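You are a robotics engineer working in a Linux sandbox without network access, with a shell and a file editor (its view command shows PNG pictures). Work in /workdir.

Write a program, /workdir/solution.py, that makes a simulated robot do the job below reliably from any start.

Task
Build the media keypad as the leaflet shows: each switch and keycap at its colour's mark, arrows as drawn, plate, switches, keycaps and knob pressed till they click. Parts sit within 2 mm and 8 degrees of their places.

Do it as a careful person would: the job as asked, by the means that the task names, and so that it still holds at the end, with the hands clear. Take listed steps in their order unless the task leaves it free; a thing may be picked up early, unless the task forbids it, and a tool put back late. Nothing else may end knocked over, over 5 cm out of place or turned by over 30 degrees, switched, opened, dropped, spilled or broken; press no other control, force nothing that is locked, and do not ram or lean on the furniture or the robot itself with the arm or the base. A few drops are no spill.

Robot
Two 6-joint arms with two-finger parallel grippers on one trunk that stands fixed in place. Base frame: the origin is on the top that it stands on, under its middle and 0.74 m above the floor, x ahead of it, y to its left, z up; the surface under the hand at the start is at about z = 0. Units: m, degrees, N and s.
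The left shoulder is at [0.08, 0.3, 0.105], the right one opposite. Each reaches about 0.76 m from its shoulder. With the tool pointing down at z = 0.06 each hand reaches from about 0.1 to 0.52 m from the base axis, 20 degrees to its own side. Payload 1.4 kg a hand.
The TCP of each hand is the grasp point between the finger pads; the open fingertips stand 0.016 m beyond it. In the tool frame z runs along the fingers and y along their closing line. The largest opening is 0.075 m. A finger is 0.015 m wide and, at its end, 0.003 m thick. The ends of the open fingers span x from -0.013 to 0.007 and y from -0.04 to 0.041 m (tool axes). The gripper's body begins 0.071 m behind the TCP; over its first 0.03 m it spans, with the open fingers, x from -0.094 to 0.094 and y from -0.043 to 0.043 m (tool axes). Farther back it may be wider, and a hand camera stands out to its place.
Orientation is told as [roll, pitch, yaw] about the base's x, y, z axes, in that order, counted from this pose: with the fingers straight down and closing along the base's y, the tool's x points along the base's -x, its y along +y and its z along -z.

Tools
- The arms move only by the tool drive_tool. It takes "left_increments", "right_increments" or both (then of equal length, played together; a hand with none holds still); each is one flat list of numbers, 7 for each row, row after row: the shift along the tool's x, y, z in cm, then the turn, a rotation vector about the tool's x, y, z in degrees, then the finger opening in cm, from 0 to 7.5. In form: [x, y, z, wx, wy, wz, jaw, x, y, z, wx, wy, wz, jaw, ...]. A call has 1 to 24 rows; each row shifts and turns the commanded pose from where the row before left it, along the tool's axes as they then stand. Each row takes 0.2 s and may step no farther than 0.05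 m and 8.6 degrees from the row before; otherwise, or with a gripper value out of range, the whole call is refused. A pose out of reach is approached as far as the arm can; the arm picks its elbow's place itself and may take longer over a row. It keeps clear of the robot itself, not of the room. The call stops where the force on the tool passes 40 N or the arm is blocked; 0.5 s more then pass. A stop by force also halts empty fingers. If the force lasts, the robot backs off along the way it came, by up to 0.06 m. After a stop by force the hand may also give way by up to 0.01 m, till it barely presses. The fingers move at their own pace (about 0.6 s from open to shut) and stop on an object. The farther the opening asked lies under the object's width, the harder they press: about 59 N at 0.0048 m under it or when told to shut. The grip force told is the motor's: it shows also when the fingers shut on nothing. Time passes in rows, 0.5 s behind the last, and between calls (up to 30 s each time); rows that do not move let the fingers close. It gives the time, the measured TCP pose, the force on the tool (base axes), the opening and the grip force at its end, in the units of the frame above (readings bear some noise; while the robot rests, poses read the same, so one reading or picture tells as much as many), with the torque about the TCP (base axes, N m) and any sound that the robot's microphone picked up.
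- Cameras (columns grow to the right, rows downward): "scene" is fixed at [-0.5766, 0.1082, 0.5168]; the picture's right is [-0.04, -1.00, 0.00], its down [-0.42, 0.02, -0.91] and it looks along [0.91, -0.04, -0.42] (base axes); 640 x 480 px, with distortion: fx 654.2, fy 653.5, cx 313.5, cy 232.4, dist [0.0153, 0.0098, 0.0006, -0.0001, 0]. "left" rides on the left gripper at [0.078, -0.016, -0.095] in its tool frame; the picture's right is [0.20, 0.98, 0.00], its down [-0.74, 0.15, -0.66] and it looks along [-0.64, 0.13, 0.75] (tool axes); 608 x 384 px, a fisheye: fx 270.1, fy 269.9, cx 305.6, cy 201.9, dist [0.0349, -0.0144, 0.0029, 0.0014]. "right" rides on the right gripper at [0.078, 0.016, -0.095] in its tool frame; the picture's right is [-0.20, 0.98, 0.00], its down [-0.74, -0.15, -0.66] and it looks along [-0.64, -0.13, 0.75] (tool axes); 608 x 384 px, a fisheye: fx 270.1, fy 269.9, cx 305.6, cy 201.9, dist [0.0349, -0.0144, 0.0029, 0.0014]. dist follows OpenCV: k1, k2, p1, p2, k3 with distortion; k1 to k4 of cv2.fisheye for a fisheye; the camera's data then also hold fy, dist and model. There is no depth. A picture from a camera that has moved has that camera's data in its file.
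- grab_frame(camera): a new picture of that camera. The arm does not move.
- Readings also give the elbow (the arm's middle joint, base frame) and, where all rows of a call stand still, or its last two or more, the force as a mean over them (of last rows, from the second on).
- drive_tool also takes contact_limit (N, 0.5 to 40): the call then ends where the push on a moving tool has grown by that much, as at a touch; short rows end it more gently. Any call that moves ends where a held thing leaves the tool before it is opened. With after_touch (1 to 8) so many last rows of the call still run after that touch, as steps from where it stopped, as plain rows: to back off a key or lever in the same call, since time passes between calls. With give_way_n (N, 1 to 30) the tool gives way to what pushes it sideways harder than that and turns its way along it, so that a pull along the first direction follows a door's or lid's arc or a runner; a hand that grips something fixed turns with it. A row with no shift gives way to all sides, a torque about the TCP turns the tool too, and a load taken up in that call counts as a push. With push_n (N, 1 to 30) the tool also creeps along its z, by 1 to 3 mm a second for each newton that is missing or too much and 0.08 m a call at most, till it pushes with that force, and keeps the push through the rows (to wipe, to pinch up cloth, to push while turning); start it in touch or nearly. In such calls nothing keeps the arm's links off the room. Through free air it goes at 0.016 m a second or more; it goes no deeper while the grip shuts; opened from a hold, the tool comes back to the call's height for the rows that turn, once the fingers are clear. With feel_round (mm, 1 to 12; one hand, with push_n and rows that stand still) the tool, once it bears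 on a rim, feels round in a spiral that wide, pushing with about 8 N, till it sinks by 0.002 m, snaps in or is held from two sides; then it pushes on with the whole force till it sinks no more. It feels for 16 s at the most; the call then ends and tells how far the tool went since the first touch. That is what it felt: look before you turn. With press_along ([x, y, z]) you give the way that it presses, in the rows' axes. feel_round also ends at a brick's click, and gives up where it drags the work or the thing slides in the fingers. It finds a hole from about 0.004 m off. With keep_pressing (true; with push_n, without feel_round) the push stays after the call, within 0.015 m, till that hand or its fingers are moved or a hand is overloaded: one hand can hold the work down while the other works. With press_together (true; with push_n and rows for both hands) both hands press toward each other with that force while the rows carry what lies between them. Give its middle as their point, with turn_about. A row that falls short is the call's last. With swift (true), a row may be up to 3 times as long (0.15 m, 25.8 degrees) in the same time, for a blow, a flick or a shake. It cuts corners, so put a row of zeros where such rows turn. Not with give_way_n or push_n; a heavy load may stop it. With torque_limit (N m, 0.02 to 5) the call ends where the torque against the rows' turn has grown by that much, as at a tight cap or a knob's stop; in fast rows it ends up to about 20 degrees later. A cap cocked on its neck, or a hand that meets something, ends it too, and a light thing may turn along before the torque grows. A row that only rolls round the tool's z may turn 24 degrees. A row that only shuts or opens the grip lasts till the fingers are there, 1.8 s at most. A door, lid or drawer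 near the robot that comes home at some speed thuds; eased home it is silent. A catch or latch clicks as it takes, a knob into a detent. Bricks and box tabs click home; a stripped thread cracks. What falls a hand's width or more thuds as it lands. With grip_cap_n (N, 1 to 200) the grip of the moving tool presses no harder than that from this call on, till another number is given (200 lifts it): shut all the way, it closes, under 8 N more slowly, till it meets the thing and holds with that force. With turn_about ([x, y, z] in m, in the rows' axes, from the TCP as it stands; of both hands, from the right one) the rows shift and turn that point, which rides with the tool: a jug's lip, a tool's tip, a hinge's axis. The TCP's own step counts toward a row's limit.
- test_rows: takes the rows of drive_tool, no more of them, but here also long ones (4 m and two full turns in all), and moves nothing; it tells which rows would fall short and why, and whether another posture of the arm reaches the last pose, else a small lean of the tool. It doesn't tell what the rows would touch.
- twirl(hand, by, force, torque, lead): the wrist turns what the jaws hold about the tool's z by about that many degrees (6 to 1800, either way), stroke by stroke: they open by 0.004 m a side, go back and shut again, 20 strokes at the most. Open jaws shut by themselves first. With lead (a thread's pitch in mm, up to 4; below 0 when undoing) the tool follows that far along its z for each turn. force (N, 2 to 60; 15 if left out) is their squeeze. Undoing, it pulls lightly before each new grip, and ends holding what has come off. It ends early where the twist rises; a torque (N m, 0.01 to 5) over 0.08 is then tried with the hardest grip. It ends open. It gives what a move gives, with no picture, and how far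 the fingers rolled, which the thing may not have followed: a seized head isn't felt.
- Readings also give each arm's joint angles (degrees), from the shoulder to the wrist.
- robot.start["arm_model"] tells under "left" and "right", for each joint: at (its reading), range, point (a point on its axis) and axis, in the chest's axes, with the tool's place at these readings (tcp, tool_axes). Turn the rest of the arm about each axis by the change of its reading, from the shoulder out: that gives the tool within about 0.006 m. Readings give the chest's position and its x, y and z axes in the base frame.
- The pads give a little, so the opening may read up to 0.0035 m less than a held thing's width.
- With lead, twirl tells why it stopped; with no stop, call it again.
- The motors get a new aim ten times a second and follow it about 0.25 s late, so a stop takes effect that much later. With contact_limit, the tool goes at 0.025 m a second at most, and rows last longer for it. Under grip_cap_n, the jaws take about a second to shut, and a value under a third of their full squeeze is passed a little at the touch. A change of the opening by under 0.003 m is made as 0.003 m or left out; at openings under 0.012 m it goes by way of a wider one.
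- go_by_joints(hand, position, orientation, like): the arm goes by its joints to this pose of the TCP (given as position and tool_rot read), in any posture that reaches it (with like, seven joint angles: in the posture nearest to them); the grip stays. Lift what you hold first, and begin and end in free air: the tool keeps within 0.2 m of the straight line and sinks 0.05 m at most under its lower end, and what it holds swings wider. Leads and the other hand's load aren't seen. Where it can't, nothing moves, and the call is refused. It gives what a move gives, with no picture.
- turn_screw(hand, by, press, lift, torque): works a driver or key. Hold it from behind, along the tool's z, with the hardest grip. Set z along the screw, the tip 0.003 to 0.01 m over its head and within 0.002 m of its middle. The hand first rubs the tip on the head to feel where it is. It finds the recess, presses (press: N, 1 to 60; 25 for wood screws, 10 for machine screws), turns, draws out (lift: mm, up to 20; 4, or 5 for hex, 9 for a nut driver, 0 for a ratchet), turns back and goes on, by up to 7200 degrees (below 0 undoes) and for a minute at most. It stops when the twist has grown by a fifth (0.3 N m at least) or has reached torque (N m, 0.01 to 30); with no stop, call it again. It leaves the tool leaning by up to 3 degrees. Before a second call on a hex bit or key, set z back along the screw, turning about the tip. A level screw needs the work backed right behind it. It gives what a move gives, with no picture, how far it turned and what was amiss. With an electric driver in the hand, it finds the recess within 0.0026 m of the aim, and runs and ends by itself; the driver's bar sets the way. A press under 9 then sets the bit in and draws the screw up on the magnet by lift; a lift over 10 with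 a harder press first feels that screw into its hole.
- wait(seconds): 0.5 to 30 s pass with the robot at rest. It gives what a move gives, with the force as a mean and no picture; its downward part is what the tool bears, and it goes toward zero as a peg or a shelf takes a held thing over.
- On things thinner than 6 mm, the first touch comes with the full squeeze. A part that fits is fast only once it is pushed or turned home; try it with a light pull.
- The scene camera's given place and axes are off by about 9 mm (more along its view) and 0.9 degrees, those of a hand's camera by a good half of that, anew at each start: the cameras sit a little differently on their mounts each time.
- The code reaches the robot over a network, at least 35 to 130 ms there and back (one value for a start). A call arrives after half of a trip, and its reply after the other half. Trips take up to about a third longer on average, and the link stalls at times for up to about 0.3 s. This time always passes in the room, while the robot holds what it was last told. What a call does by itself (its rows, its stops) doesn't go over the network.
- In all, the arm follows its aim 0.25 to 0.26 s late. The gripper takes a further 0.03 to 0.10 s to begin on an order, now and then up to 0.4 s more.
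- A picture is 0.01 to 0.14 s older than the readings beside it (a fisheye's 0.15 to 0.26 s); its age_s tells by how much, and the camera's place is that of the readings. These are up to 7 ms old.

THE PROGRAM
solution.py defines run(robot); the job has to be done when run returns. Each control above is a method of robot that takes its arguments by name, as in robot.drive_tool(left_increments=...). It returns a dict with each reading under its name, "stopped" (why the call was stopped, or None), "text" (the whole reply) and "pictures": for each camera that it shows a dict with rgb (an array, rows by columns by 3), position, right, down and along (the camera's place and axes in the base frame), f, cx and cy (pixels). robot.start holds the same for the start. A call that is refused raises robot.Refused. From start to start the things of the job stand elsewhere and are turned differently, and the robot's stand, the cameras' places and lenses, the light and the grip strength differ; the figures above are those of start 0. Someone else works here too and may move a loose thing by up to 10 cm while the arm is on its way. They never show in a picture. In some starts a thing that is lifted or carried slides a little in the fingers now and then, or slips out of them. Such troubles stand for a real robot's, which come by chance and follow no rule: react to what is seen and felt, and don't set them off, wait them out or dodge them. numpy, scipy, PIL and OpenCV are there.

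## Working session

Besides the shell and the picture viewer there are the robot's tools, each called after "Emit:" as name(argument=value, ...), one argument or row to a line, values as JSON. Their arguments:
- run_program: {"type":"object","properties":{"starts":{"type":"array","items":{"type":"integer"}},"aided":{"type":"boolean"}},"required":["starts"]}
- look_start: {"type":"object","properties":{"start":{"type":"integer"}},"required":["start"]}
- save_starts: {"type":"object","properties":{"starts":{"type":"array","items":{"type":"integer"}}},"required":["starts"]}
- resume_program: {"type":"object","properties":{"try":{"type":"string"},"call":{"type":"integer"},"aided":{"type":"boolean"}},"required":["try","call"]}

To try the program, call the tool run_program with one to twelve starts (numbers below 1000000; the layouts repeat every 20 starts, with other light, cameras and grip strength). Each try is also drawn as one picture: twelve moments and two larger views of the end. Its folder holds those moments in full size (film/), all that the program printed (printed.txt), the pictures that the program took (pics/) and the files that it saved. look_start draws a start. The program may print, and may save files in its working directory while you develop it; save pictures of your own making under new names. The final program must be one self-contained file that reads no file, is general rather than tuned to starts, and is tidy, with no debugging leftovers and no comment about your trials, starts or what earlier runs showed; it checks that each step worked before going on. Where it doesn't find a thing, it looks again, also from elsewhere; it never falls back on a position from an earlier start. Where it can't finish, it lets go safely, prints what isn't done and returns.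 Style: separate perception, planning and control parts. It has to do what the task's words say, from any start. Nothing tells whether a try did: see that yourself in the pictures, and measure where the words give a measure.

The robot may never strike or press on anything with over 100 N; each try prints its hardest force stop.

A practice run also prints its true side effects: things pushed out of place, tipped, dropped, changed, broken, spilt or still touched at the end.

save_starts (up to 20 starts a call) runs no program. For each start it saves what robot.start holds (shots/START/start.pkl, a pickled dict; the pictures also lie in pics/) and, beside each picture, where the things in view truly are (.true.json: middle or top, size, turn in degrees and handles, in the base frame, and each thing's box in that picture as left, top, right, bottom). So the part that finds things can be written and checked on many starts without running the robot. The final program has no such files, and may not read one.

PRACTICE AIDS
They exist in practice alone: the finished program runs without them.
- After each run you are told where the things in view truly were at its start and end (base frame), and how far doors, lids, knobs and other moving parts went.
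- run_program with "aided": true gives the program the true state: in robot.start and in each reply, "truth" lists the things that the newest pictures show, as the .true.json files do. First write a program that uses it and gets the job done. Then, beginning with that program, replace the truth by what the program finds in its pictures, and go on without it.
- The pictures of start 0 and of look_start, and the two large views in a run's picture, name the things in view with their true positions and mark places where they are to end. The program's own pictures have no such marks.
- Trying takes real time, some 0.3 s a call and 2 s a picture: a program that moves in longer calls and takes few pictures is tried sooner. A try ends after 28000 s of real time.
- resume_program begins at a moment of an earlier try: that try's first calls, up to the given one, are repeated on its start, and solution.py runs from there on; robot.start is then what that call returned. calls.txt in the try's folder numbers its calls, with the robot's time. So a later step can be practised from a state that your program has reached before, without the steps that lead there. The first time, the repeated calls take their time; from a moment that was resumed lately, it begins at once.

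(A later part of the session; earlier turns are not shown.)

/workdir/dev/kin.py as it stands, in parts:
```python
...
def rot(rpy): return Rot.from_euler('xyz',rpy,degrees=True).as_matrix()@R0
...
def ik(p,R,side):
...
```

Emit:
run_program(
  starts=[5,14,10],
  aided=true,
)

```text
start 5: the program ran to its end; ended at 209 s after 236 calls; force stops 0; side effects: none; picture: runs/004_start5/film.png
truly, at the start (base frame, m): keypad case middle [0.352, -0.171, 0.012], turned -170.0 degrees; circuit board middle [0.144, -0.01, 0.01], turned 97.0 degrees; switch plate middle [0.378, 0.053, 0.016], turned -102.0 degrees; red key switch middle [0.356, -0.352, 0.009], turned 93.0 degrees; yellow key switch middle [0.208, -0.151, 0.009], turned -159.0 degrees; green key switch middle [0.14, -0.328, 0.009], turned 170.0 degrees; blue key switch middle [0.3, -0.337, 0.014], turned -90.0 degrees; purple key switch middle [0.148, -0.201, 0.009], turned 84.0 degrees; red keycap middle [0.134, -0.153, 0.006], turned -154.0 degrees; green keycap middle [0.23, -0.107, 0.006], turned 158.0 degrees; blue keycap middle [0.348, -0.396, 0.006], turned -64.0 degrees; purple keycap middle [0.224, -0.354, 0.006], turned 112.0 degrees; volume knob middle [0.442, -0.306, 0.008], turned 175.0 degrees; switch holder middle [0.3, -0.371, 0.004], turned -90.0 degrees; headphones middle [0.63, 0.284, 0.037], turned -102.0 degrees; plate rest middle [0.378, 0.053, 0.007], turned -102.0 degrees
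truly, at the end (base frame, m): keypad case middle [0.352, -0.171, 0.012], turned -170.0 degrees; circuit board middle [0.144, -0.01, 0.01], turned 97.0 degrees; switch plate middle [0.378, 0.053, 0.016], turned -102.0 degrees; red key switch middle [0.356, -0.352, 0.009], turned 93.0 degrees; yellow key switch middle [0.208, -0.151, 0.009], turned -159.0 degrees; green key switch middle [0.14, -0.328, 0.009], turned 170.0 degrees; blue key switch middle [0.3, -0.337, 0.014], turned -90.0 degrees; purple key switch middle [0.148, -0.201, 0.009], turned 84.0 degrees; red keycap middle [0.134, -0.153, 0.006], turned -154.0 degrees; yellow keycap middle [0.158, -0.437, 0.006], turned -117.0 degrees; green keycap middle [0.23, -0.107, 0.006], turned 158.0 degrees; blue keycap middle [0.348, -0.396, 0.006], turned -64.0 degrees; purple keycap middle [0.224, -0.354, 0.006], turned 112.0 degrees; volume knob middle [0.442, -0.306, 0.008], turned 175.0 degrees; switch holder middle [0.3, -0.371, 0.004], turned -90.0 degrees; board rest middle [0.23, 0.059, 0.007], turned -90.0 degrees
.1
r t 180.4 cmd [357.7  43.4 111.1] [ -8.4   0.2 120.3] err [-1.1 -1.3 -5.6] [-0.9  0.  -0.1] F [0.5, -0.6, -0.8] w 0.0751 0.1
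r t 181.4 cmd [357.7  43.4 112.1] [ -8.4   0.2 120.3] err [-0.7 -1.4 -6.2] [-0.8  0.  -0.2] F [-1.2, -0.8, -0.9] w 0.0751 0.0
r t 182.4 cmd [357.7  43.4 113.1] [ -8.4   0.2 120.3] err [-0.5 -1.5 -7. ] [-0.8  0.  -0.2] F [0.1, 0.0, -0.5] w 0.0751 0.0
r t 183.4 cmd [357.7  43.4 114.1] [ -8.4   0.2 120.3] err [-0.8 -1.9 -7.6] [-0.9  0.  -0.2] F [-0.7, -0.2, -1.7] w 0.0751 0.0
r t 184.4 cmd [357.7  43.4 113.1] [ -8.4   0.2 120.3] err [-1.1 -1.9 -6.2] [-0.8  0.1 -0.2] F [1.6, 2.2, -0.6] w 0.0751 0.0
r t 185.3 cmd [357.7  43.4 112.1] [ -8.4   0.2 120.3] err [-1.3 -1.6 -5.2] [-0.8  0.1 -0.1] F [1.1, 1.9, 0.6] w 0.0751 0.1
r t 186.3 cmd [357.7  43.4 111.1] [ -8.4   0.2 120.3] err [-1.1 -1.4 -4.4] [-0.8  0.  -0.1] F [1.5, 2.6, 1.1] w 0.0751 0.1
r t 187.3 cmd [357.7  43.4 110.1] [ -8.4   0.2 120.3] err [-1.8 -1.8 -5.4] [-0.9  0.  -0.1] F [1.8, 2.3, -0.1] w 0.0751 0.2
r t 188.3 cmd [357.7  43.4 109.1] [ -8.4   0.2 120.3] err [-1.8 -1.9 -4.4] [-0.9  0.  -0.1] F [1.8, 2.1, 1.8] w 0.0751 0.1
r t 189.3 cmd [357.7  43.4 108.1] [ -8.4   0.2 120.3] err [-2.  -1.4 -4.4] [-0.9  0.  -0.1] F [1.7, 1.2, 0.5] w 0.0751 0.1
r t 190.3 cmd [357.7  43.4 107.1] [ -8.4   0.2 120.3] err [-1.9 -1.5 -4.4] [-0.9  0.  -0.1] F [1.9, 3.7, 1.1] w 0.0751 0.2
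r t 191.3 cmd [357.7  43.4 106.1] [ -8.4   0.2 120.3] err [-1.5 -1.4 -3.4] [-0.8  0.1 -0.1] F [1.1, 2.1, 0.3] w 0.0751 0.0
r t 195.1 cmd [ 300. -300.  110.] [0. 0. 0.] err [ 2.3 -0.3 -0.2] [-0.7 -0.4  0.6] F [1.8, 0.2, 0.3] w 0.0751 0.1
r t 196.6 cmd [ 300. -300.  110.] [0. 0. 0.] err [ 1.7 -0.2  0. ] [-0.6 -0.3  0.6] F [0.4, -0.5, 0.1] w 0.0599 0.0
r t 198.3 cmd [ 300. -300.  110.] [0. 0. 0.] err [ 1.3 -0.1  0.1] [-0.6 -0.2  0.6] F [0.3, 0.5, -0.3] w 0.05 0.1
r t 199.9 cmd [ 300. -300.  110.] [0. 0. 0.] err [ 1.5 -0.2  0.1] [-0.4 -0.2  0.4] F [1.9, 0.7, 0.9] w 0.04 0.0
r t 201.6 cmd [ 300. -300.  110.] [0. 0. 0.] err [0.9 0.  0.2] [-0.4 -0.   0.3] F [0.3, 0.1, 0.1] w 0.0301 0.1
r t 203.3 cmd [ 300. -300.  110.] [0. 0. 0.] err [1.1 0.3 0.3] [-0.4 -0.1  0.4] F [0.7, -0.2, 0.6] w 0.02 0.1
r t 204.9 cmd [ 300. -300.  110.] [0. 0. 0.] err [0.2 0.  0.4] [-0.3 -0.   0.3] F [1.3, 1.1, 0.4] w 0.0101 0.0
r t 206.6 cmd [ 300. -300.  110.] [0. 0. 0.] err [0.4 0.3 0. ] [-0.3 -0.   0.3] F [1.0, -1.2, -0.2] w 0.0 44.4
r t 208.4 cmd [ 300. -300.  110.] [0. 0. 0.] err [0.3 0.2 0. ] [-0.3 -0.   0.2] F [0.4, -1.1, -0.3] w 0.0751 0.1

start 14: the program ran to its end; ended at 113 s after 131 calls; force stops 0; side effects: none; picture: runs/004_start14/film.png
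truly, at the start (base frame, m): keypad case middle [0.254, 0.052, 0.012], turned -174.0 degrees; circuit board middle [0.251, 0.199, 0.02], turned 88.0 degrees; switch plate middle [0.308, 0.268, 0.016], turned -79.0 degrees; red key switch middle [0.356, -0.239, 0.014], turned -98.0 degrees; yellow key switch middle [0.371, -0.138, 0.014], turned -98.0 degrees; green key switch middle [0.179, -0.302, 0.009], turned 79.0 degrees; blue key switch middle [0.182, -0.032, 0.009], turned 18.0 degrees; purple key switch middle [0.361, -0.205, 0.014], turned -98.0 degrees; red keycap middle [0.249, -0.129, 0.006], turned -17.0 degrees; yellow keycap middle [0.163, -0.184, 0.006], turned -105.0 degrees; green keycap middle [0.305, -0.157, 0.006], turned 15.0 degrees; blue keycap middle [0.365, -0.357, 0.006], turned 163.0 degrees; purple keycap middle [0.244, -0.196, 0.006], turned -128.0 degrees; volume knob middle [0.247, -0.028, 0.008], turned 63.0 degrees; plate rest middle [0.308, 0.268, 0.007], turned -79.0 degrees; switch holder middle [0.361, -0.205, 0.004], turned -98.0 degrees
truly, at the end (base frame, m): keypad case middle [0.254, 0.052, 0.012], turned -174.0 degrees; circuit board middle [0.251, 0.199, 0.02], turned 88.0 degrees; switch plate middle [0.308, 0.268, 0.016], turned -79.0 degrees; red key switch middle [0.356, -0.239, 0.014], turned -98.0 degrees; yellow key switch middle [0.371, -0.138, 0.014], turned -98.0 degrees; green key switch middle [0.179, -0.302, 0.009], turned 79.0 degrees; blue key switch middle [0.182, -0.032, 0.009], turned 18.0 degrees; purple key switch middle [0.361, -0.205, 0.014], turned -98.0 degrees; red keycap middle [0.249, -0.129, 0.006], turned -17.0 degrees; yellow keycap middle [0.163, -0.184, 0.006], turned -105.0 degrees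; green keycap middle [0.305, -0.157, 0.006], turned 15.0 degrees; blue keycap middle [0.365, -0.357, 0.006], turned 163.0 degrees; purple keycap middle [0.244, -0.196, 0.006], turned -128.0 degrees; volume knob middle [0.247, -0.028, 0.008], turned 63.0 degrees; plate rest middle [0.308, 0.268, 0.007], turned -79.0 degrees; board rest middle [0.219, 0.251, 0.007], turned -79.0 degrees
0.2  0.4 -0.2] F [1.5, 0.7, -0.5] w 0.075 0.1
l t 84.5 cmd [298.7 219.2  88.5] [ -3.3 -19.8 -92. ] err [-1.6  1.2 -2.4] [ 0.2  0.4 -0.2] F [-0.5, 0.6, -0.4] w 0.075 0.1
l t 85.6 cmd [298.7 219.2  89.5] [ -3.3 -19.8 -92. ] err [-1.8  1.  -3.3] [ 0.2  0.4 -0.2] F [0.3, 1.0, -1.2] w 0.075 0.0
l t 86.7 cmd [298.7 219.2  90.5] [ -3.3 -19.8 -92. ] err [-2.3  1.5 -3.8] [ 0.2  0.5 -0.1] F [-0.2, -0.3, -1.7] w 0.075 0.1
l t 87.7 cmd [298.7 219.2  91.5] [ -3.3 -19.8 -92. ] err [-2.   1.8 -3.8] [ 0.2  0.6 -0. ] F [-0.2, 0.1, -0.9] w 0.075 0.1
l t 88.7 cmd [298.7 219.2  90.5] [ -3.3 -19.8 -92. ] err [-1.9  1.6 -2.9] [ 0.2  0.5 -0.1] F [0.8, 0.3, 0.3] w 0.075 0.1
l t 89.8 cmd [298.7 219.2  89.5] [ -3.3 -19.8 -92. ] err [-1.9  1.6 -1.8] [ 0.2  0.5 -0.1] F [0.2, 0.5, -0.5] w 0.075 0.0
l t 90.8 cmd [298.7 219.2  88.5] [ -3.3 -19.8 -92. ] err [-2.2  1.  -0.8] [ 0.2  0.5 -0.1] F [0.8, -0.5, -0.4] w 0.075 0.0
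l t 91.8 cmd [298.7 219.2  87.5] [ -3.3 -19.8 -92. ] err [-0.7  0.5  0.1] [ 0.1  0.2 -0.1] F [0.9, 0.8, 0.8] w 0.075 0.1
l t 92.9 cmd [298.7 219.2  86.5] [ -3.3 -19.8 -92. ] err [0.3 0.5 0.9] [ 0.1  0.1 -0.1] F [1.1, -1.3, -0.5] w 0.075 0.2
l t 94.0 cmd [298.7 219.2  85.5] [ -3.3 -19.8 -92. ] err [0.2 0.5 1.8] [ 0.1  0.1 -0.1] F [1.2, 0.4, 0.1] w 0.075 0.0
l t 95.0 cmd [298.7 219.2  84.5] [ -3.3 -19.8 -92. ] err [0.3 0.7 1.8] [ 0.1 -0.   0. ] F [0.6, -0.6, -0.2] w 0.075 0.1
l t 96.0 cmd [298.7 219.2  83.5] [ -3.3 -19.8 -92. ] err [0.3 0.8 2.2] [ 0.1 -0.  -0.1] F [0.8, -1.2, 0.7] w 0.075 0.0
l t 99.1 cmd [300. 300. 110.] [0. 0. 0.] err [-1.  -2.3  0.2] [-0.5  0.1 -0.4] F [-1.8, 0.5, -0.5] w 0.075 0.2
l t 100.8 cmd [300. 300. 110.] [0. 0. 0.] err [-0.6 -1.9  0.2] [-0.3  0.  -0.3] F [0.1, -0.4, 0.6] w 0.0601 0.0
l t 102.5 cmd [300. 300. 110.] [0. 0. 0.] err [-0.9 -1.6  0.4] [-0.4  0.  -0.2] F [-1.1, -0.7, 0.6] w 0.0501 0.0
l t 104.3 cmd [300. 300. 110.] [0. 0. 0.] err [-0.9 -1.3  0.5] [-0.4  0.  -0.1] F [0.5, -0.6, 0.2] w 0.04 0.1
l t 105.9 cmd [300. 300. 110.] [0. 0. 0.] err [-0.9 -1.2  0.5] [-0.4  0.  -0.2] F [-0.2, -1.1, 0.5] w 0.03 0.2
l t 107.7 cmd [300. 300. 110.] [0. 0. 0.] err [-0.7 -0.8  0.5] [-0.4  0.   0. ] F [0.4, 0.6, -0.7] w 0.02 0.1
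l t 109.3 cmd [300. 300. 110.] [0. 0. 0.] err [-0.7 -0.9  0.5] [-0.4  0.  -0.1] F [0.3, -0.8, 0.0] w 0.01 0.0
l t 111.1 cmd [300. 300. 110.] [0. 0. 0.] err [-0.7 -0.8  0.5] [-0.4  0.  -0.1] F [0.1, -0.1, 0.0] w 0.0 45.5
l t 113.1 cmd [300. 300. 110.] [0. 0. 0.] err [-0.7 -1.1  0.5] [-0.4  0.  -0.1] F [0.5, 0.3, -0.6] w 0.075 0.0

start 10: the program ran to its end; ended at 113 s after 131 calls; force stops 0; side effects: none; picture: runs/004_start10/film.png
truly, at the start (base frame, m): keypad case middle [0.276, 0.043, 0.012], turned 15.0 degrees; circuit board middle [0.182, 0.32, 0.01], turned -97.0 degrees; switch plate middle [0.344, 0.234, 0.016], turned -92.0 degrees; red key switch middle [0.171, -0.257, 0.009], turned 42.0 degrees; yellow key switch middle [0.348, -0.131, 0.009], turned 49.0 degrees; green key switch middle [0.404, -0.272, 0.009], turned -177.0 degrees; blue key switch middle [0.3, -0.137, 0.014], turned -90.0 degrees; purple key switch middle [0.353, -0.199, 0.009], turned 27.0 degrees; red keycap middle [0.093, -0.001, 0.006], turned -49.0 degrees; yellow keycap middle [0.213, -0.13, 0.006], turned -68.0 degrees; green keycap middle [0.23, -0.053, 0.006], turned 108.0 degrees; blue keycap middle [0.245, -0.283, 0.006], turned 128.0 degrees; purple keycap middle [0.358, -0.093, 0.006], turned -159.0 degrees; volume knob middle [0.332, -0.048, 0.008], turned 159.0 degrees; plate rest middle [0.344, 0.234, 0.007], turned -92.0 degrees; board rest middle [0.254, 0.262, 0.007], turned -71.0 degrees
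truly, at the end (base frame, m): keypad case middle [0.276, 0.043, 0.012], turned 15.0 degrees; circuit board middle [0.182, 0.32, 0.01], turned -97.0 degrees; switch plate middle [0.344, 0.234, 0.016], turned -92.0 degrees; red key switch middle [0.171, -0.257, 0.009], turned 42.0 degrees; yellow key switch middle [0.348, -0.131, 0.009], turned 49.0 degrees; green key switch middle [0.404, -0.272, 0.009], turned -177.0 degrees; blue key switch middle [0.3, -0.137, 0.014], turned -90.0 degrees; purple key switch middle [0.353, -0.199, 0.009], turned 27.0 degrees; red keycap middle [0.093, -0.001, 0.006], turned -49.0 degrees; yellow keycap middle [0.213, -0.13, 0.006], turned -68.0 degrees; green keycap middle [0.23, -0.053, 0.006], turned 108.0 degrees; blue keycap middle [0.245, -0.283, 0.006], turned 128.0 degrees; purple keycap middle [0.358, -0.093, 0.006], turned -159.0 degrees; volume knob middle [0.332, -0.048, 0.008], turned 159.0 degrees; board rest middle [0.254, 0.262, 0.007], turned -71.0 degrees; plate rest middle [0.344, 0.234, 0.007], turned -92.0 degrees
7 -0.1] F [0.7, -0.1, -0.9] w 0.075 0.1
l t 83.9 cmd [330.1 186.   88.5] [ -3.3 -19.8 -97.7] err [-1.9  2.8 -3.7] [ 0.4  0.7 -0.1] F [0.7, 0.3, -0.4] w 0.075 0.0
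l t 85.0 cmd [330.1 186.   89.5] [ -3.3 -19.8 -97.7] err [-2.3  2.6 -4.6] [ 0.4  0.7 -0. ] F [0.1, 1.3, -1.6] w 0.075 0.2
l t 86.0 cmd [330.1 186.   90.5] [ -3.3 -19.8 -97.7] err [-2.1  2.6 -4.5] [ 0.4  0.8 -0.1] F [-0.2, -0.3, -0.5] w 0.075 0.0
l t 87.0 cmd [330.1 186.   91.5] [ -3.3 -19.8 -97.7] err [-1.4  2.3 -3.4] [ 0.4  0.6 -0.1] F [-0.2, 0.9, -1.6] w 0.075 0.1
l t 88.0 cmd [330.1 186.   90.5] [ -3.3 -19.8 -97.7] err [-1.3  2.3 -2.3] [ 0.4  0.6 -0.1] F [-0.5, -0.1, -0.8] w 0.075 0.1
l t 89.1 cmd [330.1 186.   89.5] [ -3.3 -19.8 -97.7] err [-1.3  2.3 -1.3] [ 0.4  0.6 -0.1] F [-0.5, -0.1, 0.3] w 0.075 0.1
l t 90.1 cmd [330.1 186.   88.5] [ -3.3 -19.8 -97.7] err [-1.   2.2 -0.3] [ 0.4  0.5 -0.1] F [-0.5, 0.1, 0.1] w 0.075 0.1
l t 91.2 cmd [330.1 186.   87.5] [ -3.3 -19.8 -97.7] err [-0.3  1.3  0.6] [ 0.2  0.3 -0.1] F [0.2, 1.7, 0.7] w 0.075 0.0
l t 92.2 cmd [330.1 186.   86.5] [ -3.3 -19.8 -97.7] err [0.7 1.1 1.5] [ 0.2  0.1 -0. ] F [0.9, 0.5, 0.7] w 0.075 0.1
l t 93.2 cmd [330.1 186.   85.5] [ -3.3 -19.8 -97.7] err [0.6 1.1 1.9] [ 0.2  0.  -0. ] F [1.1, 0.2, 0.1] w 0.075 0.0
l t 94.3 cmd [330.1 186.   84.5] [ -3.3 -19.8 -97.7] err [0.3 1.4 1.2] [ 0.2  0.1 -0. ] F [1.0, 0.7, 0.6] w 0.075 0.1
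l t 95.3 cmd [330.1 186.   83.5] [ -3.3 -19.8 -97.7] err [0.4 1.2 1.5] [ 0.2  0.1 -0. ] F [1.0, -0.5, 1.0] w 0.075 0.0
l t 98.5 cmd [300. 300. 110.] [0. 0. 0.] err [-1.7 -2.  -0.6] [-0.6  0.1 -0.5] F [-1.7, -0.1, -1.1] w 0.075 0.0
l t 100.2 cmd [300. 300. 110.] [0. 0. 0.] err [-1.6 -1.5 -0.5] [-0.3  0.1 -0.5] F [-1.5, -0.4, -1.7] w 0.06 0.0
l t 101.9 cmd [300. 300. 110.] [0. 0. 0.] err [-1.6 -1.3 -0.5] [-0.3  0.1 -0.4] F [-1.5, 0.3, -1.0] w 0.05 0.1
l t 103.5 cmd [300. 300. 110.] [0. 0. 0.] err [-1.5 -1.2 -0.4] [-0.3  0.1 -0.3] F [-0.9, -0.6, -0.8] w 0.04 0.2
l t 105.3 cmd [300. 300. 110.] [0. 0. 0.] err [-1.4 -1.3 -0.3] [-0.3  0.1 -0.3] F [-1.3, 0.0, -0.7] w 0.03 0.1
l t 107.0 cmd [300. 300. 110.] [0. 0. 0.] err [-1.3 -1.2 -0.3] [-0.3  0.  -0.3] F [-1.0, -0.4, -0.4] w 0.02 0.0
l t 108.8 cmd [300. 300. 110.] [0. 0. 0.] err [-1.3 -1.1 -0.2] [-0.3  0.  -0.3] F [-1.1, -0.3, -0.2] w 0.01 0.1
l t 110.6 cmd [300. 300. 110.] [0. 0. 0.] err [-1.6 -1.2  0.3] [-0.2  0.3 -0.2] F [-0.9, -0.1, -0.5] w 0.0 42.5
l t 112.5 cmd [300. 300. 110.] [0. 0. 0.] err [-1.5 -1.3  0.3] [-0.3  0.2  0. ] F [-0.7, 0.2, 0.5] w 0.0746 0.1
```

```bash
cd /workdir; sed -n '20,62p' runs/004_start5/printed.txt | cut -d'w' -f1 | sed 's/  */ /g'
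```

```text
l t 36.7 cmd [375.4 46.8 88.5] [ 10.9 -3. -86. ] err [-0.6 0.3 -3.8] [ 0.3 0.6 -0.2] F [0.9, -0.5, 0.9] 
l t 38.7 cmd [374.4 40.1 69.1] [ 3.2 2.1 -129.2] err [2.3 1.2 2.6] [-0.2 -0.7 0.4] F [0.6, -0.8, 0.6] 
l t 40.2 cmd [349.3 16.7 86.5] [ -3.3 -19.8 -122.5] err [-0.4 1.6 1.1] [-0. -0.6 -0.5] F [-0.5, 1.8, 0.7] 
l t 41.9 cmd [343.9 31.6 106.5] [ 1.370e+01 1.000e-01 -1.162e+02] err [ 0.2 0.3 -2.4] [ 0.5 0.6 -0.2] F [1.0, -2.6, 0.6] 
l t 43.3 cmd [340.7 34.9 88.6] [ -2.1 1.5 -129.5] err [-2.2 2.5 2.1] [-0.1 -0.6 0.3] F [-0.5, 1.5, 0.1] 
l t 46.0 cmd [385.5 49.4 89.7] [ -6.2 -6.9 -58.6] err [-2.7 0.2 2.2] [ 0.2 -0.4 -0.5] F [-3.6, 2.8, -1.9] 
l t 47.1 cmd [386.5 49.4 89.7] [ -6.2 -6.9 -58.6] err [-1.5 0.9 2.3] [ 0.1 -0.5 -0.3] F [-2.5, 1.9, -2.3] 
l t 48.1 cmd [387.5 49.4 89.7] [ -6.2 -6.9 -58.6] err [-1.8 1.4 2.1] [ 0.1 -0.5 -0.2] F [-2.8, 1.1, -0.8] 
l t 49.2 cmd [388.5 49.4 89.7] [ -6.2 -6.9 -58.6] err [-1.8 1. 2.2] [ 0.1 -0.6 -0.2] F [-2.2, 2.0, -1.8] 
l t 50.3 cmd [389.5 49.4 89.7] [ -6.2 -6.9 -58.6] err [-1.4 0.8 1.7] [ 0.1 -0.6 -0.1] F [-2.8, 2.0, -1.1] 
l t 51.3 cmd [390.5 49.4 89.7] [ -6.2 -6.9 -58.6] err [-2.3 0.8 1.8] [ 0.1 -0.6 -0.1] F [-2.1, 1.4, -0.9] 
l t 52.4 cmd [389.5 49.4 89.7] [ -6.2 -6.9 -58.6] err [-1.2 0.7 2.1] [ 0.1 -0.6 -0.1] F [-3.1, 2.2, -0.9] 
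l t 53.5 cmd [388.5 49.4 89.7] [ -6.2 -6.9 -58.6] err [-0.3 0.7 2.2] [ 0.1 -0.6 -0.1] F [-0.7, 0.5, -0.2] 
l t 54.5 cmd [387.5 49.4 89.7] [ -6.2 -6.9 -58.6] err [0.1 1. 1.5] [ 0.1 -0.5 -0.1] F [1.3, -1.0, -0.2] 
l t 55.5 cmd [386.5 49.4 89.7] [ -6.2 -6.9 -58.6] err [0.6 1. 1. ] [ 0.1 -0.5 -0.1] F [1.1, -1.5, 0.8] 
l t 56.6 cmd [385.5 49.4 89.7] [ -6.2 -6.9 -58.6] err [1.4 0.8 1. ] [ 0.1 -0.5 -0.2] F [1.1, -1.2, 0.9] 
l t 57.7 cmd [384.5 49.4 89.7] [ -6.2 -6.9 -58.6] err [ 1.6 1.7 -0.3] [ 0.4 -0.1 -0.2] F [1.3, -1.6, 0.1] 
l t 58.7 cmd [383.5 49.4 89.7] [ -6.2 -6.9 -58.6] err [ 1. 1.7 -2.7] [ 0.5 0. -0.3] F [2.3, -0.3, 0.0] 
l t 59.8 cmd [382.5 49.4 89.7] [ -6.2 -6.9 -58.6] err [ 0.8 2.3 -3.6] [ 0.6 0.2 -0.3] F [2.2, -1.9, 0.3] 
l t 60.8 cmd [382.5 50.4 89.7] [ -6.2 -6.9 -58.6] err [ 1.3 1.5 -3.6] [ 0.6 0.2 -0.3] F [2.6, -1.2, 0.4] 
l t 61.9 cmd [382.5 51.4 89.7] [ -6.2 -6.9 -58.6] err [ 0.6 1.1 -3.6] [ 0.7 0.3 -0.2] F [2.2, -1.8, 1.3] 
l t 63.0 cmd [382.5 52.4 89.7] [ -6.2 -6.9 -58.6] err [ 0.2 0.8 -4.1] [ 0.7 0.3 -0.2] F [2.8, -2.3, 0.7] 
l t 64.0 cmd [382.5 53.4 89.7] [ -6.2 -6.9 -58.6] err [ 0.2 0.9 -4.2] [ 0.8 0.3 -0.1] F [1.6, -1.2, 0.4] 
l t 65.0 cmd [382.5 54.4 89.7] [ -6.2 -6.9 -58.6] err [ 0.2 0.3 -4.4] [ 0.8 0.3 -0.1] F [1.4, -1.1, 1.0] 
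l t 66.1 cmd [382.5 53.4 89.7] [ -6.2 -6.9 -58.6] err [-0.1 1.1 -4.4] [ 0.8 0.3 -0.1] F [1.5, -1.9, 0.7] 
l t 67.2 cmd [382.5 52.4 89.7] [ -6.2 -6.9 -58.6] err [-0.3 1.7 -4.4] [ 0.8 0.3 -0.2] F [0.0, -0.1, -1.3] 
l t 68.2 cmd [382.5 51.4 89.7] [ -6.2 -6.9 -58.6] err [-0.1 1.7 -3.8] [ 0.6 0.2 -0.2] F [-0.7, 0.7, -0.2] 
l t 69.3 cmd [382.5 50.4 89.7] [ -6.2 -6.9 -58.6] err [-0. 1.9 -2.7] [ 0.5 0. -0.3] F [-0.9, 0.6, -0.6] 
l t 70.3 cmd [382.5 49.4 89.7] [ -6.2 -6.9 -58.6] err [ 0.6 2.2 -1.9] [ 0.4 -0. -0.3] F [-1.6, 0.2, -1.1] 
l t 71.4 cmd [382.5 48.4 89.7] [ -6.2 -6.9 -58.6] err [ 0.6 3.2 -1.9] [ 0.5 -0.1 -0.3] F [-1.7, 1.2, -1.1] 
l t 72.5 cmd [382.5 47.4 89.7] [ -6.2 -6.9 -58.6] err [-0.1 3.1 -2. ] [ 0.3 -0.1 -0.3] F [-1.1, 1.3, -0.9] 
l t 73.6 cmd [382.5 46.4 89.7] [ -6.2 -6.9 -58.6] err [-0.1 4. -1.9] [ 0.3 -0.1 -0.3] F [-0.7, 0.7, -1.0] 
l t 74.6 cmd [382.5 46.4 90.7] [ -6.2 -6.9 -58.6] err [ 1.2 3.2 -0.3] [ 0.2 -0.4 -0.2] F [-0.8, 1.7, -0.7] 
l t 75.6 cmd [382.5 46.4 91.7] [ -6.2 -6.9 -58.6] err [ 1.1 3. -0.1] [ 0.2 -0.4 -0.2] F [-2.0, 1.8, -0.9] 
l t 76.6 cmd [382.5 46.4 92.7] [ -6.2 -6.9 -58.6] err [1.7 3. 1.2] [ 0.1 -0.6 -0.2] F [-2.4, 2.1, -1.2] 
l t 77.6 cmd [382.5 46.4 93.7] [ -6.2 -6.9 -58.6] err [1.5 3.3 0.6] [ 0.1 -0.4 -0.2] F [-1.5, 1.5, -2.1] 
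l t 78.5 cmd [382.5 46.4 94.7] [ -6.2 -6.9 -58.6] err [1.2 3.3 0.5] [ 0.1 -0.4 -0.2] F [-0.8, 0.6, 0.3] 
l t 79.5 cmd [382.5 46.4 93.7] [ -6.2 -6.9 -58.6] err [1.2 3.3 1.4] [ 0.1 -0.4 -0.2] F [-1.3, -0.2, -0.1] 
l t 80.5 cmd [382.5 46.4 92.7] [ -6.2 -6.9 -58.6] err [1.2 3.3 2.4] [ 0.1 -0.4 -0.2] F [-0.6, 0.1, -1.2] 
l t 81.5 cmd [382.5 46.4 91.7] [ -6.2 -6.9 -58.6] err [1.4 2.7 3.1] [ 0.1 -0.6 -0.2] F [0.8, -0.1, 1.4] 
l t 82.5 cmd [382.5 46.4 90.7] [ -6.2 -6.9 -58.6] err [1.6 1.8 3.9] [-0. -0.6 -0.2] F [-0.9, 0.7, 0.5] 
l t 83.5 cmd [382.5 46.4 89.7] [ -6.2 -6.9 -58.6] err [1.7 2. 4.8] [-0. -0.6 -0.2] F [-0.5, 0.2, 0.6] 
l t 84.4 cmd [382.5 46.4 88.7] [ -6.2 -6.9 -58.6] err [2.1 1.8 5.1] [-0.1 -0.7 -0.2] F [0.0, 0.0, -0.3] 
```

```bash
cd /workdir; cat > dev/parse.py <<'E'
import sys,re; sys.path.insert(0,'/workdir/dev')
from kin import *; from geo import *
np.set_printoptions(suppress=True,linewidth=200,precision=2)
def parse(f):
    out=[]
    for l in open(f):
        m=re.match(r'(\w) t (\S+) cmd \[(.*?)\] \[(.*?)\] err \[(.*?)\] \[(.*?)\] F (\[.*?\])',l)
        if m:
            g=lambda i:np.array(m[i].split(),float); side={'l':'left','r':'right'}[m[1]]
            R=rot(g(4)); qc=ik(g(3),R,side); qm=ik(g(3)+g(5),Rot.from_rotvec(np.radians(g(6))).as_matrix()@R,side)
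            out.append((side,float(m[2]),qc,qm,eval(m[7])))
    return out
E
python3 - <<'E'
import sys; sys.path.insert(0,'dev')
from parse import *
D=parse('runs/004_start5/printed.txt')
for i in list(range(8,64)):
    s,t,qc,qm,F=D[i]; print(i,'dcmd',np.round(qc-D[i-1][2],2 if i>24 else 0),'lag',qc-qm, 'dq',qm-D[i-1][3] if i>24 else '')
E
```

```text
8 dcmd [-4.  2. -3. 11. -1. 24.] lag [-0.34  0.16 -0.22  0.04 -0.51  0.23] dq 
9 dcmd [ -4.   8.  -7.   4. -20. -26.] lag [-0.03  0.6  -0.43  0.3  -0.32 -0.42] dq 
10 dcmd [ 4. -5.  6.  1. 14. 30.] lag [ 0.13 -0.83  0.51  0.41  0.09  0.33] dq 
11 dcmd [  4.   2. -18.   3.   4. -53.] lag [ 0.11  0.79 -0.85  0.37  0.31 -0.27] dq 
12 dcmd [ -6.  10.  -8.  11. -20.  18.] lag [-0.13  0.4  -0.06 -0.06 -0.41  0.38] dq 
13 dcmd [  6.  -4.   2. -11.  -2. -86.] lag [ 0.31 -0.61  0.11 -0.22 -0.37 -0.01] dq 
14 dcmd [ 12.   0.  10.   1.  14. -51.] lag [ 0.16 -0.3   0.01 -0.2   0.21 -0.25] dq 
15 dcmd [ -6.  -3.  -7.  10. -12. -15.] lag [-0.32 -0.6  -0.63  0.34 -0.51 -0.32] dq 
16 dcmd [ 8. 11. -3. -4. 13. 31.] lag [ 0.26  0.84 -0.61 -0.12  0.33  0.48] dq 
17 dcmd [  3. -11.  14.  -7.   2. -26.] lag [ 0.08 -0.7   0.36 -0.24  0.2  -0.43] dq 
18 dcmd [ -9.   6. -12.   4. -11.   8.] lag [ 0.18  0.72 -0.37 -0.04 -0.31  0.5 ] dq 
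19 dcmd [ 3. -4.  6. -9. 13. 33.] lag [ 0.05 -0.48 -0.1  -0.03  0.25  0.22] dq 
20 dcmd [  1.   1.   3.   2.  -4. -42.] lag [ 0.2   0.41 -0.12  0.33 -0.38 -0.18] dq 
21 dcmd [ -5.   3. -10.  10. -23.   2.] lag [-0.05  0.75 -0.87  0.4  -0.4   0.48] dq 
22 dcmd [ 10. -14.  18. -16.  26.  16.] lag [ 0.13 -0.65  0.45 -0.53  0.23  0.29] dq 
23 dcmd [ -2.  11. -13.  16.  -5. -14.] lag [-0.17  1.23 -1.41  0.63 -0.38 -0.48] dq 
24 dcmd [-14.   9. -15.  -0.  -9.  57.] lag [-0.38  0.84 -0.84  0.18 -0.39  0.15] dq 
25 dcmd [-0.08  0.24 -0.4   0.17 -0.01 -0.08] lag [-0.19  0.86 -0.85  0.31 -0.37  0.14] dq [-0.27  0.22 -0.39  0.04 -0.03 -0.07]
26 dcmd [-0.08  0.24 -0.4   0.17 -0.01 -0.08] lag [-0.15  1.03 -1.18  0.48 -0.37  0.08] dq [-0.11  0.07 -0.07  0.   -0.   -0.01]
27 dcmd [-0.08  0.25 -0.41  0.17 -0.01 -0.08] lag [-0.21  1.07 -1.21  0.57 -0.44  0.02] dq [-0.01  0.21 -0.38  0.09  0.06 -0.02]
28 dcmd [-0.08  0.25 -0.41  0.17 -0.01 -0.08] lag [-0.2   0.97 -1.16  0.63 -0.44 -0.07] dq [-0.09  0.35 -0.46  0.11  0.    0.01]
29 dcmd [-0.08  0.25 -0.41  0.18 -0.01 -0.08] lag [-0.27  1.19 -1.51  0.76 -0.45 -0.13] dq [-0.01  0.03 -0.07  0.04 -0.   -0.01]
30 dcmd [ 0.08 -0.25  0.41 -0.18  0.01  0.08] lag [-0.19  0.89 -0.95  0.49 -0.44 -0.06] dq [ 0.    0.05 -0.15  0.1   0.    0.  ]
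31 dcmd [ 0.08 -0.25  0.41 -0.17  0.01  0.08] lag [-0.12  0.66 -0.55  0.31 -0.44  0.01] dq [ 0.01 -0.02  0.01  0.01  0.    0.01]
32 dcmd [ 0.08 -0.25  0.41 -0.17  0.01  0.08] lag [-0.04  0.53 -0.5   0.29 -0.37  0.09] dq [-0.01 -0.11  0.36 -0.16 -0.06 -0.  ]
33 dcmd [ 0.08 -0.24  0.4  -0.17  0.01  0.08] lag [-0.    0.42 -0.43  0.33 -0.37  0.13] dq [ 0.04 -0.13  0.33 -0.21  0.    0.04]
34 dcmd [ 0.08 -0.24  0.4  -0.17  0.01  0.08] lag [ 0.03  0.19 -0.04  0.16 -0.36  0.26] dq [ 0.04 -0.01  0.01  0.   -0.   -0.06]
35 dcmd [ 0.08 -0.24  0.4  -0.17  0.01  0.08] lag [ 0.14 -0.3   0.42 -0.33 -0.36  0.37] dq [-0.03  0.24 -0.06  0.32  0.   -0.03]
36 dcmd [ 0.08 -0.24  0.39 -0.16  0.01  0.08] lag [ 0.08 -0.28 -0.17  0.09 -0.37  0.41] dq [ 0.14 -0.25  0.98 -0.59  0.02  0.04]
37 dcmd [ 0.08 -0.24  0.39 -0.16  0.01  0.08] lag [ 0.14 -0.39 -0.22  0.03 -0.33  0.47] dq [ 0.02 -0.13  0.44 -0.09 -0.04  0.02]
38 dcmd [-0.11 -0.17  0.27 -0.09 -0.01 -0.11] lag [ 0.1  -0.64  0.19 -0.13 -0.34  0.43] dq [-0.06  0.08 -0.14  0.06 -0.   -0.06]
39 dcmd [-0.11 -0.17  0.27 -0.09 -0.01 -0.11] lag [ 0.   -0.7   0.27 -0.26 -0.37  0.23] dq [-0.01 -0.1   0.18  0.05  0.03  0.09]
40 dcmd [-0.11 -0.16  0.27 -0.09 -0.01 -0.11] lag [-0.06 -0.65  0.07 -0.1  -0.37  0.16] dq [-0.04 -0.22  0.47 -0.25 -0.   -0.04]
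41 dcmd [-0.11 -0.16  0.27 -0.09 -0.01 -0.11] lag [-0.08 -0.69  0.11 -0.14 -0.46  0.05] dq [-0.09 -0.12  0.22 -0.05  0.08  0.  ]
42 dcmd [-0.11 -0.16  0.26 -0.09 -0.01 -0.11] lag [-0.14 -0.78  0.22 -0.15 -0.47 -0.01] dq [-0.04 -0.07  0.16 -0.08 -0.   -0.04]
43 dcmd [ 0.11  0.16 -0.26  0.09  0.01  0.11] lag [-0.08 -0.58 -0.11 -0.03 -0.46  0.05] dq [ 0.04 -0.04  0.06 -0.03  0.    0.04]
44 dcmd [ 0.11  0.16 -0.27  0.09  0.01  0.11] lag [-0.04 -0.45 -0.33  0.03 -0.45  0.19] dq [ 0.06  0.03 -0.04  0.02 -0.   -0.04]
45 dcmd [ 0.11  0.16 -0.27  0.09  0.01  0.11] lag [ 0.02 -0.27 -0.47  0.18 -0.35  0.24] dq [ 0.05 -0.02 -0.13 -0.06 -0.1   0.06]
46 dcmd [ 0.11  0.17 -0.27  0.09  0.01  0.11] lag [ 0.02 -0.02 -0.61  0.27 -0.38  0.35] dq [ 0.1  -0.08 -0.14  0.    0.04 -0.01]
47 dcmd [ 0.11  0.17 -0.27  0.09  0.01  0.11] lag [ 0.13 -0.05 -0.37  0.11 -0.29  0.46] dq [-0.    0.2  -0.51  0.25 -0.08  0.  ]
48 dcmd [ 0.1   0.17 -0.27  0.09  0.01  0.11] lag [ 0.18  0.15 -0.68  0.24 -0.43  0.52] dq [ 0.05 -0.03  0.04 -0.04  0.14  0.04]
49 dcmd [ 0.1   0.17 -0.28  0.09  0.01  0.11] lag [ 0.18  0.44 -1.18  0.56 -0.27  0.51] dq [ 0.11 -0.12  0.22 -0.23 -0.15  0.12]
50 dcmd [ 0.1   0.17 -0.28  0.09  0.01  0.11] lag [ 0.27  0.59 -1.4   0.62 -0.26  0.6 ] dq [ 0.01  0.02 -0.05  0.03  0.    0.01]
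51 dcmd [ 0.    0.02 -0.27  0.24  0.    0.  ] lag [ 0.26  0.5  -0.86  0.49 -0.37  0.49] dq [ 0.01  0.12 -0.81  0.38  0.11  0.11]
52 dcmd [ 0.    0.02 -0.27  0.24  0.    0.  ] lag [ 0.23  0.49 -0.79  0.44 -0.37  0.47] dq [ 0.03  0.04 -0.33  0.29  0.    0.03]
53 dcmd [ 0.    0.03 -0.27  0.25  0.    0.  ] lag [ 0.26  0.58 -0.63  0.4  -0.4   0.5 ] dq [-0.03 -0.07 -0.43  0.28  0.04 -0.04]
54 dcmd [ 0.    0.03 -0.27  0.25  0.    0.  ] lag [ 0.33  0.5  -0.65  0.33 -0.28  0.55] dq [-0.06  0.11 -0.26  0.31 -0.12 -0.05]
55 dcmd [ 0.    0.03 -0.28  0.25  0.    0.  ] lag [ 0.3   0.58 -0.8   0.41 -0.28  0.53] dq [ 0.02 -0.05 -0.13  0.17  0.    0.02]
56 dcmd [ 0.   -0.03  0.28 -0.25  0.    0.  ] lag [ 0.3   0.55 -0.55  0.18 -0.28  0.53] dq [ 0.   -0.    0.03 -0.02  0.    0.  ]
57 dcmd [ 0.   -0.03  0.27 -0.25  0.    0.  ] lag [ 0.3   0.52 -0.28 -0.06 -0.28  0.53] dq [0. 0. 0. 0. 0. 0.]
58 dcmd [ 0.   -0.03  0.27 -0.25  0.    0.  ] lag [ 0.21  0.55 -0.15 -0.05 -0.41  0.45] dq [ 0.09 -0.06  0.15 -0.26  0.13  0.08]
59 dcmd [ 0.   -0.02  0.27 -0.24  0.    0.  ] lag [ 0.16  0.41  0.28 -0.26 -0.33  0.39] dq [ 0.05  0.12 -0.16 -0.03 -0.08  0.05]
60 dcmd [ 0.   -0.02  0.27 -0.24  0.    0.  ] lag [ 0.19  0.4   0.5  -0.48 -0.33  0.42] dq [-0.03 -0.01  0.04 -0.03 -0.   -0.03]
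61 dcmd [ 0.   -0.02  0.26 -0.24  0.    0.  ] lag [ 0.21  0.44  0.51 -0.39 -0.31  0.44] dq [-0.02 -0.06  0.25 -0.33 -0.02 -0.02]
62 dcmd [ 0.   -0.02  0.26 -0.24  0.    0.  ] lag [ 0.28  0.38  0.12 -0.18 -0.26  0.51] dq [-0.07  0.03  0.65 -0.45 -0.05 -0.07]
63 dcmd [ 0.   -0.02  0.26 -0.24  0.    0.  ] lag [ 0.28  0.37  0.36 -0.4  -0.26  0.51] dq [ 0.   -0.    0.03 -0.02  0.    0.  ]
```

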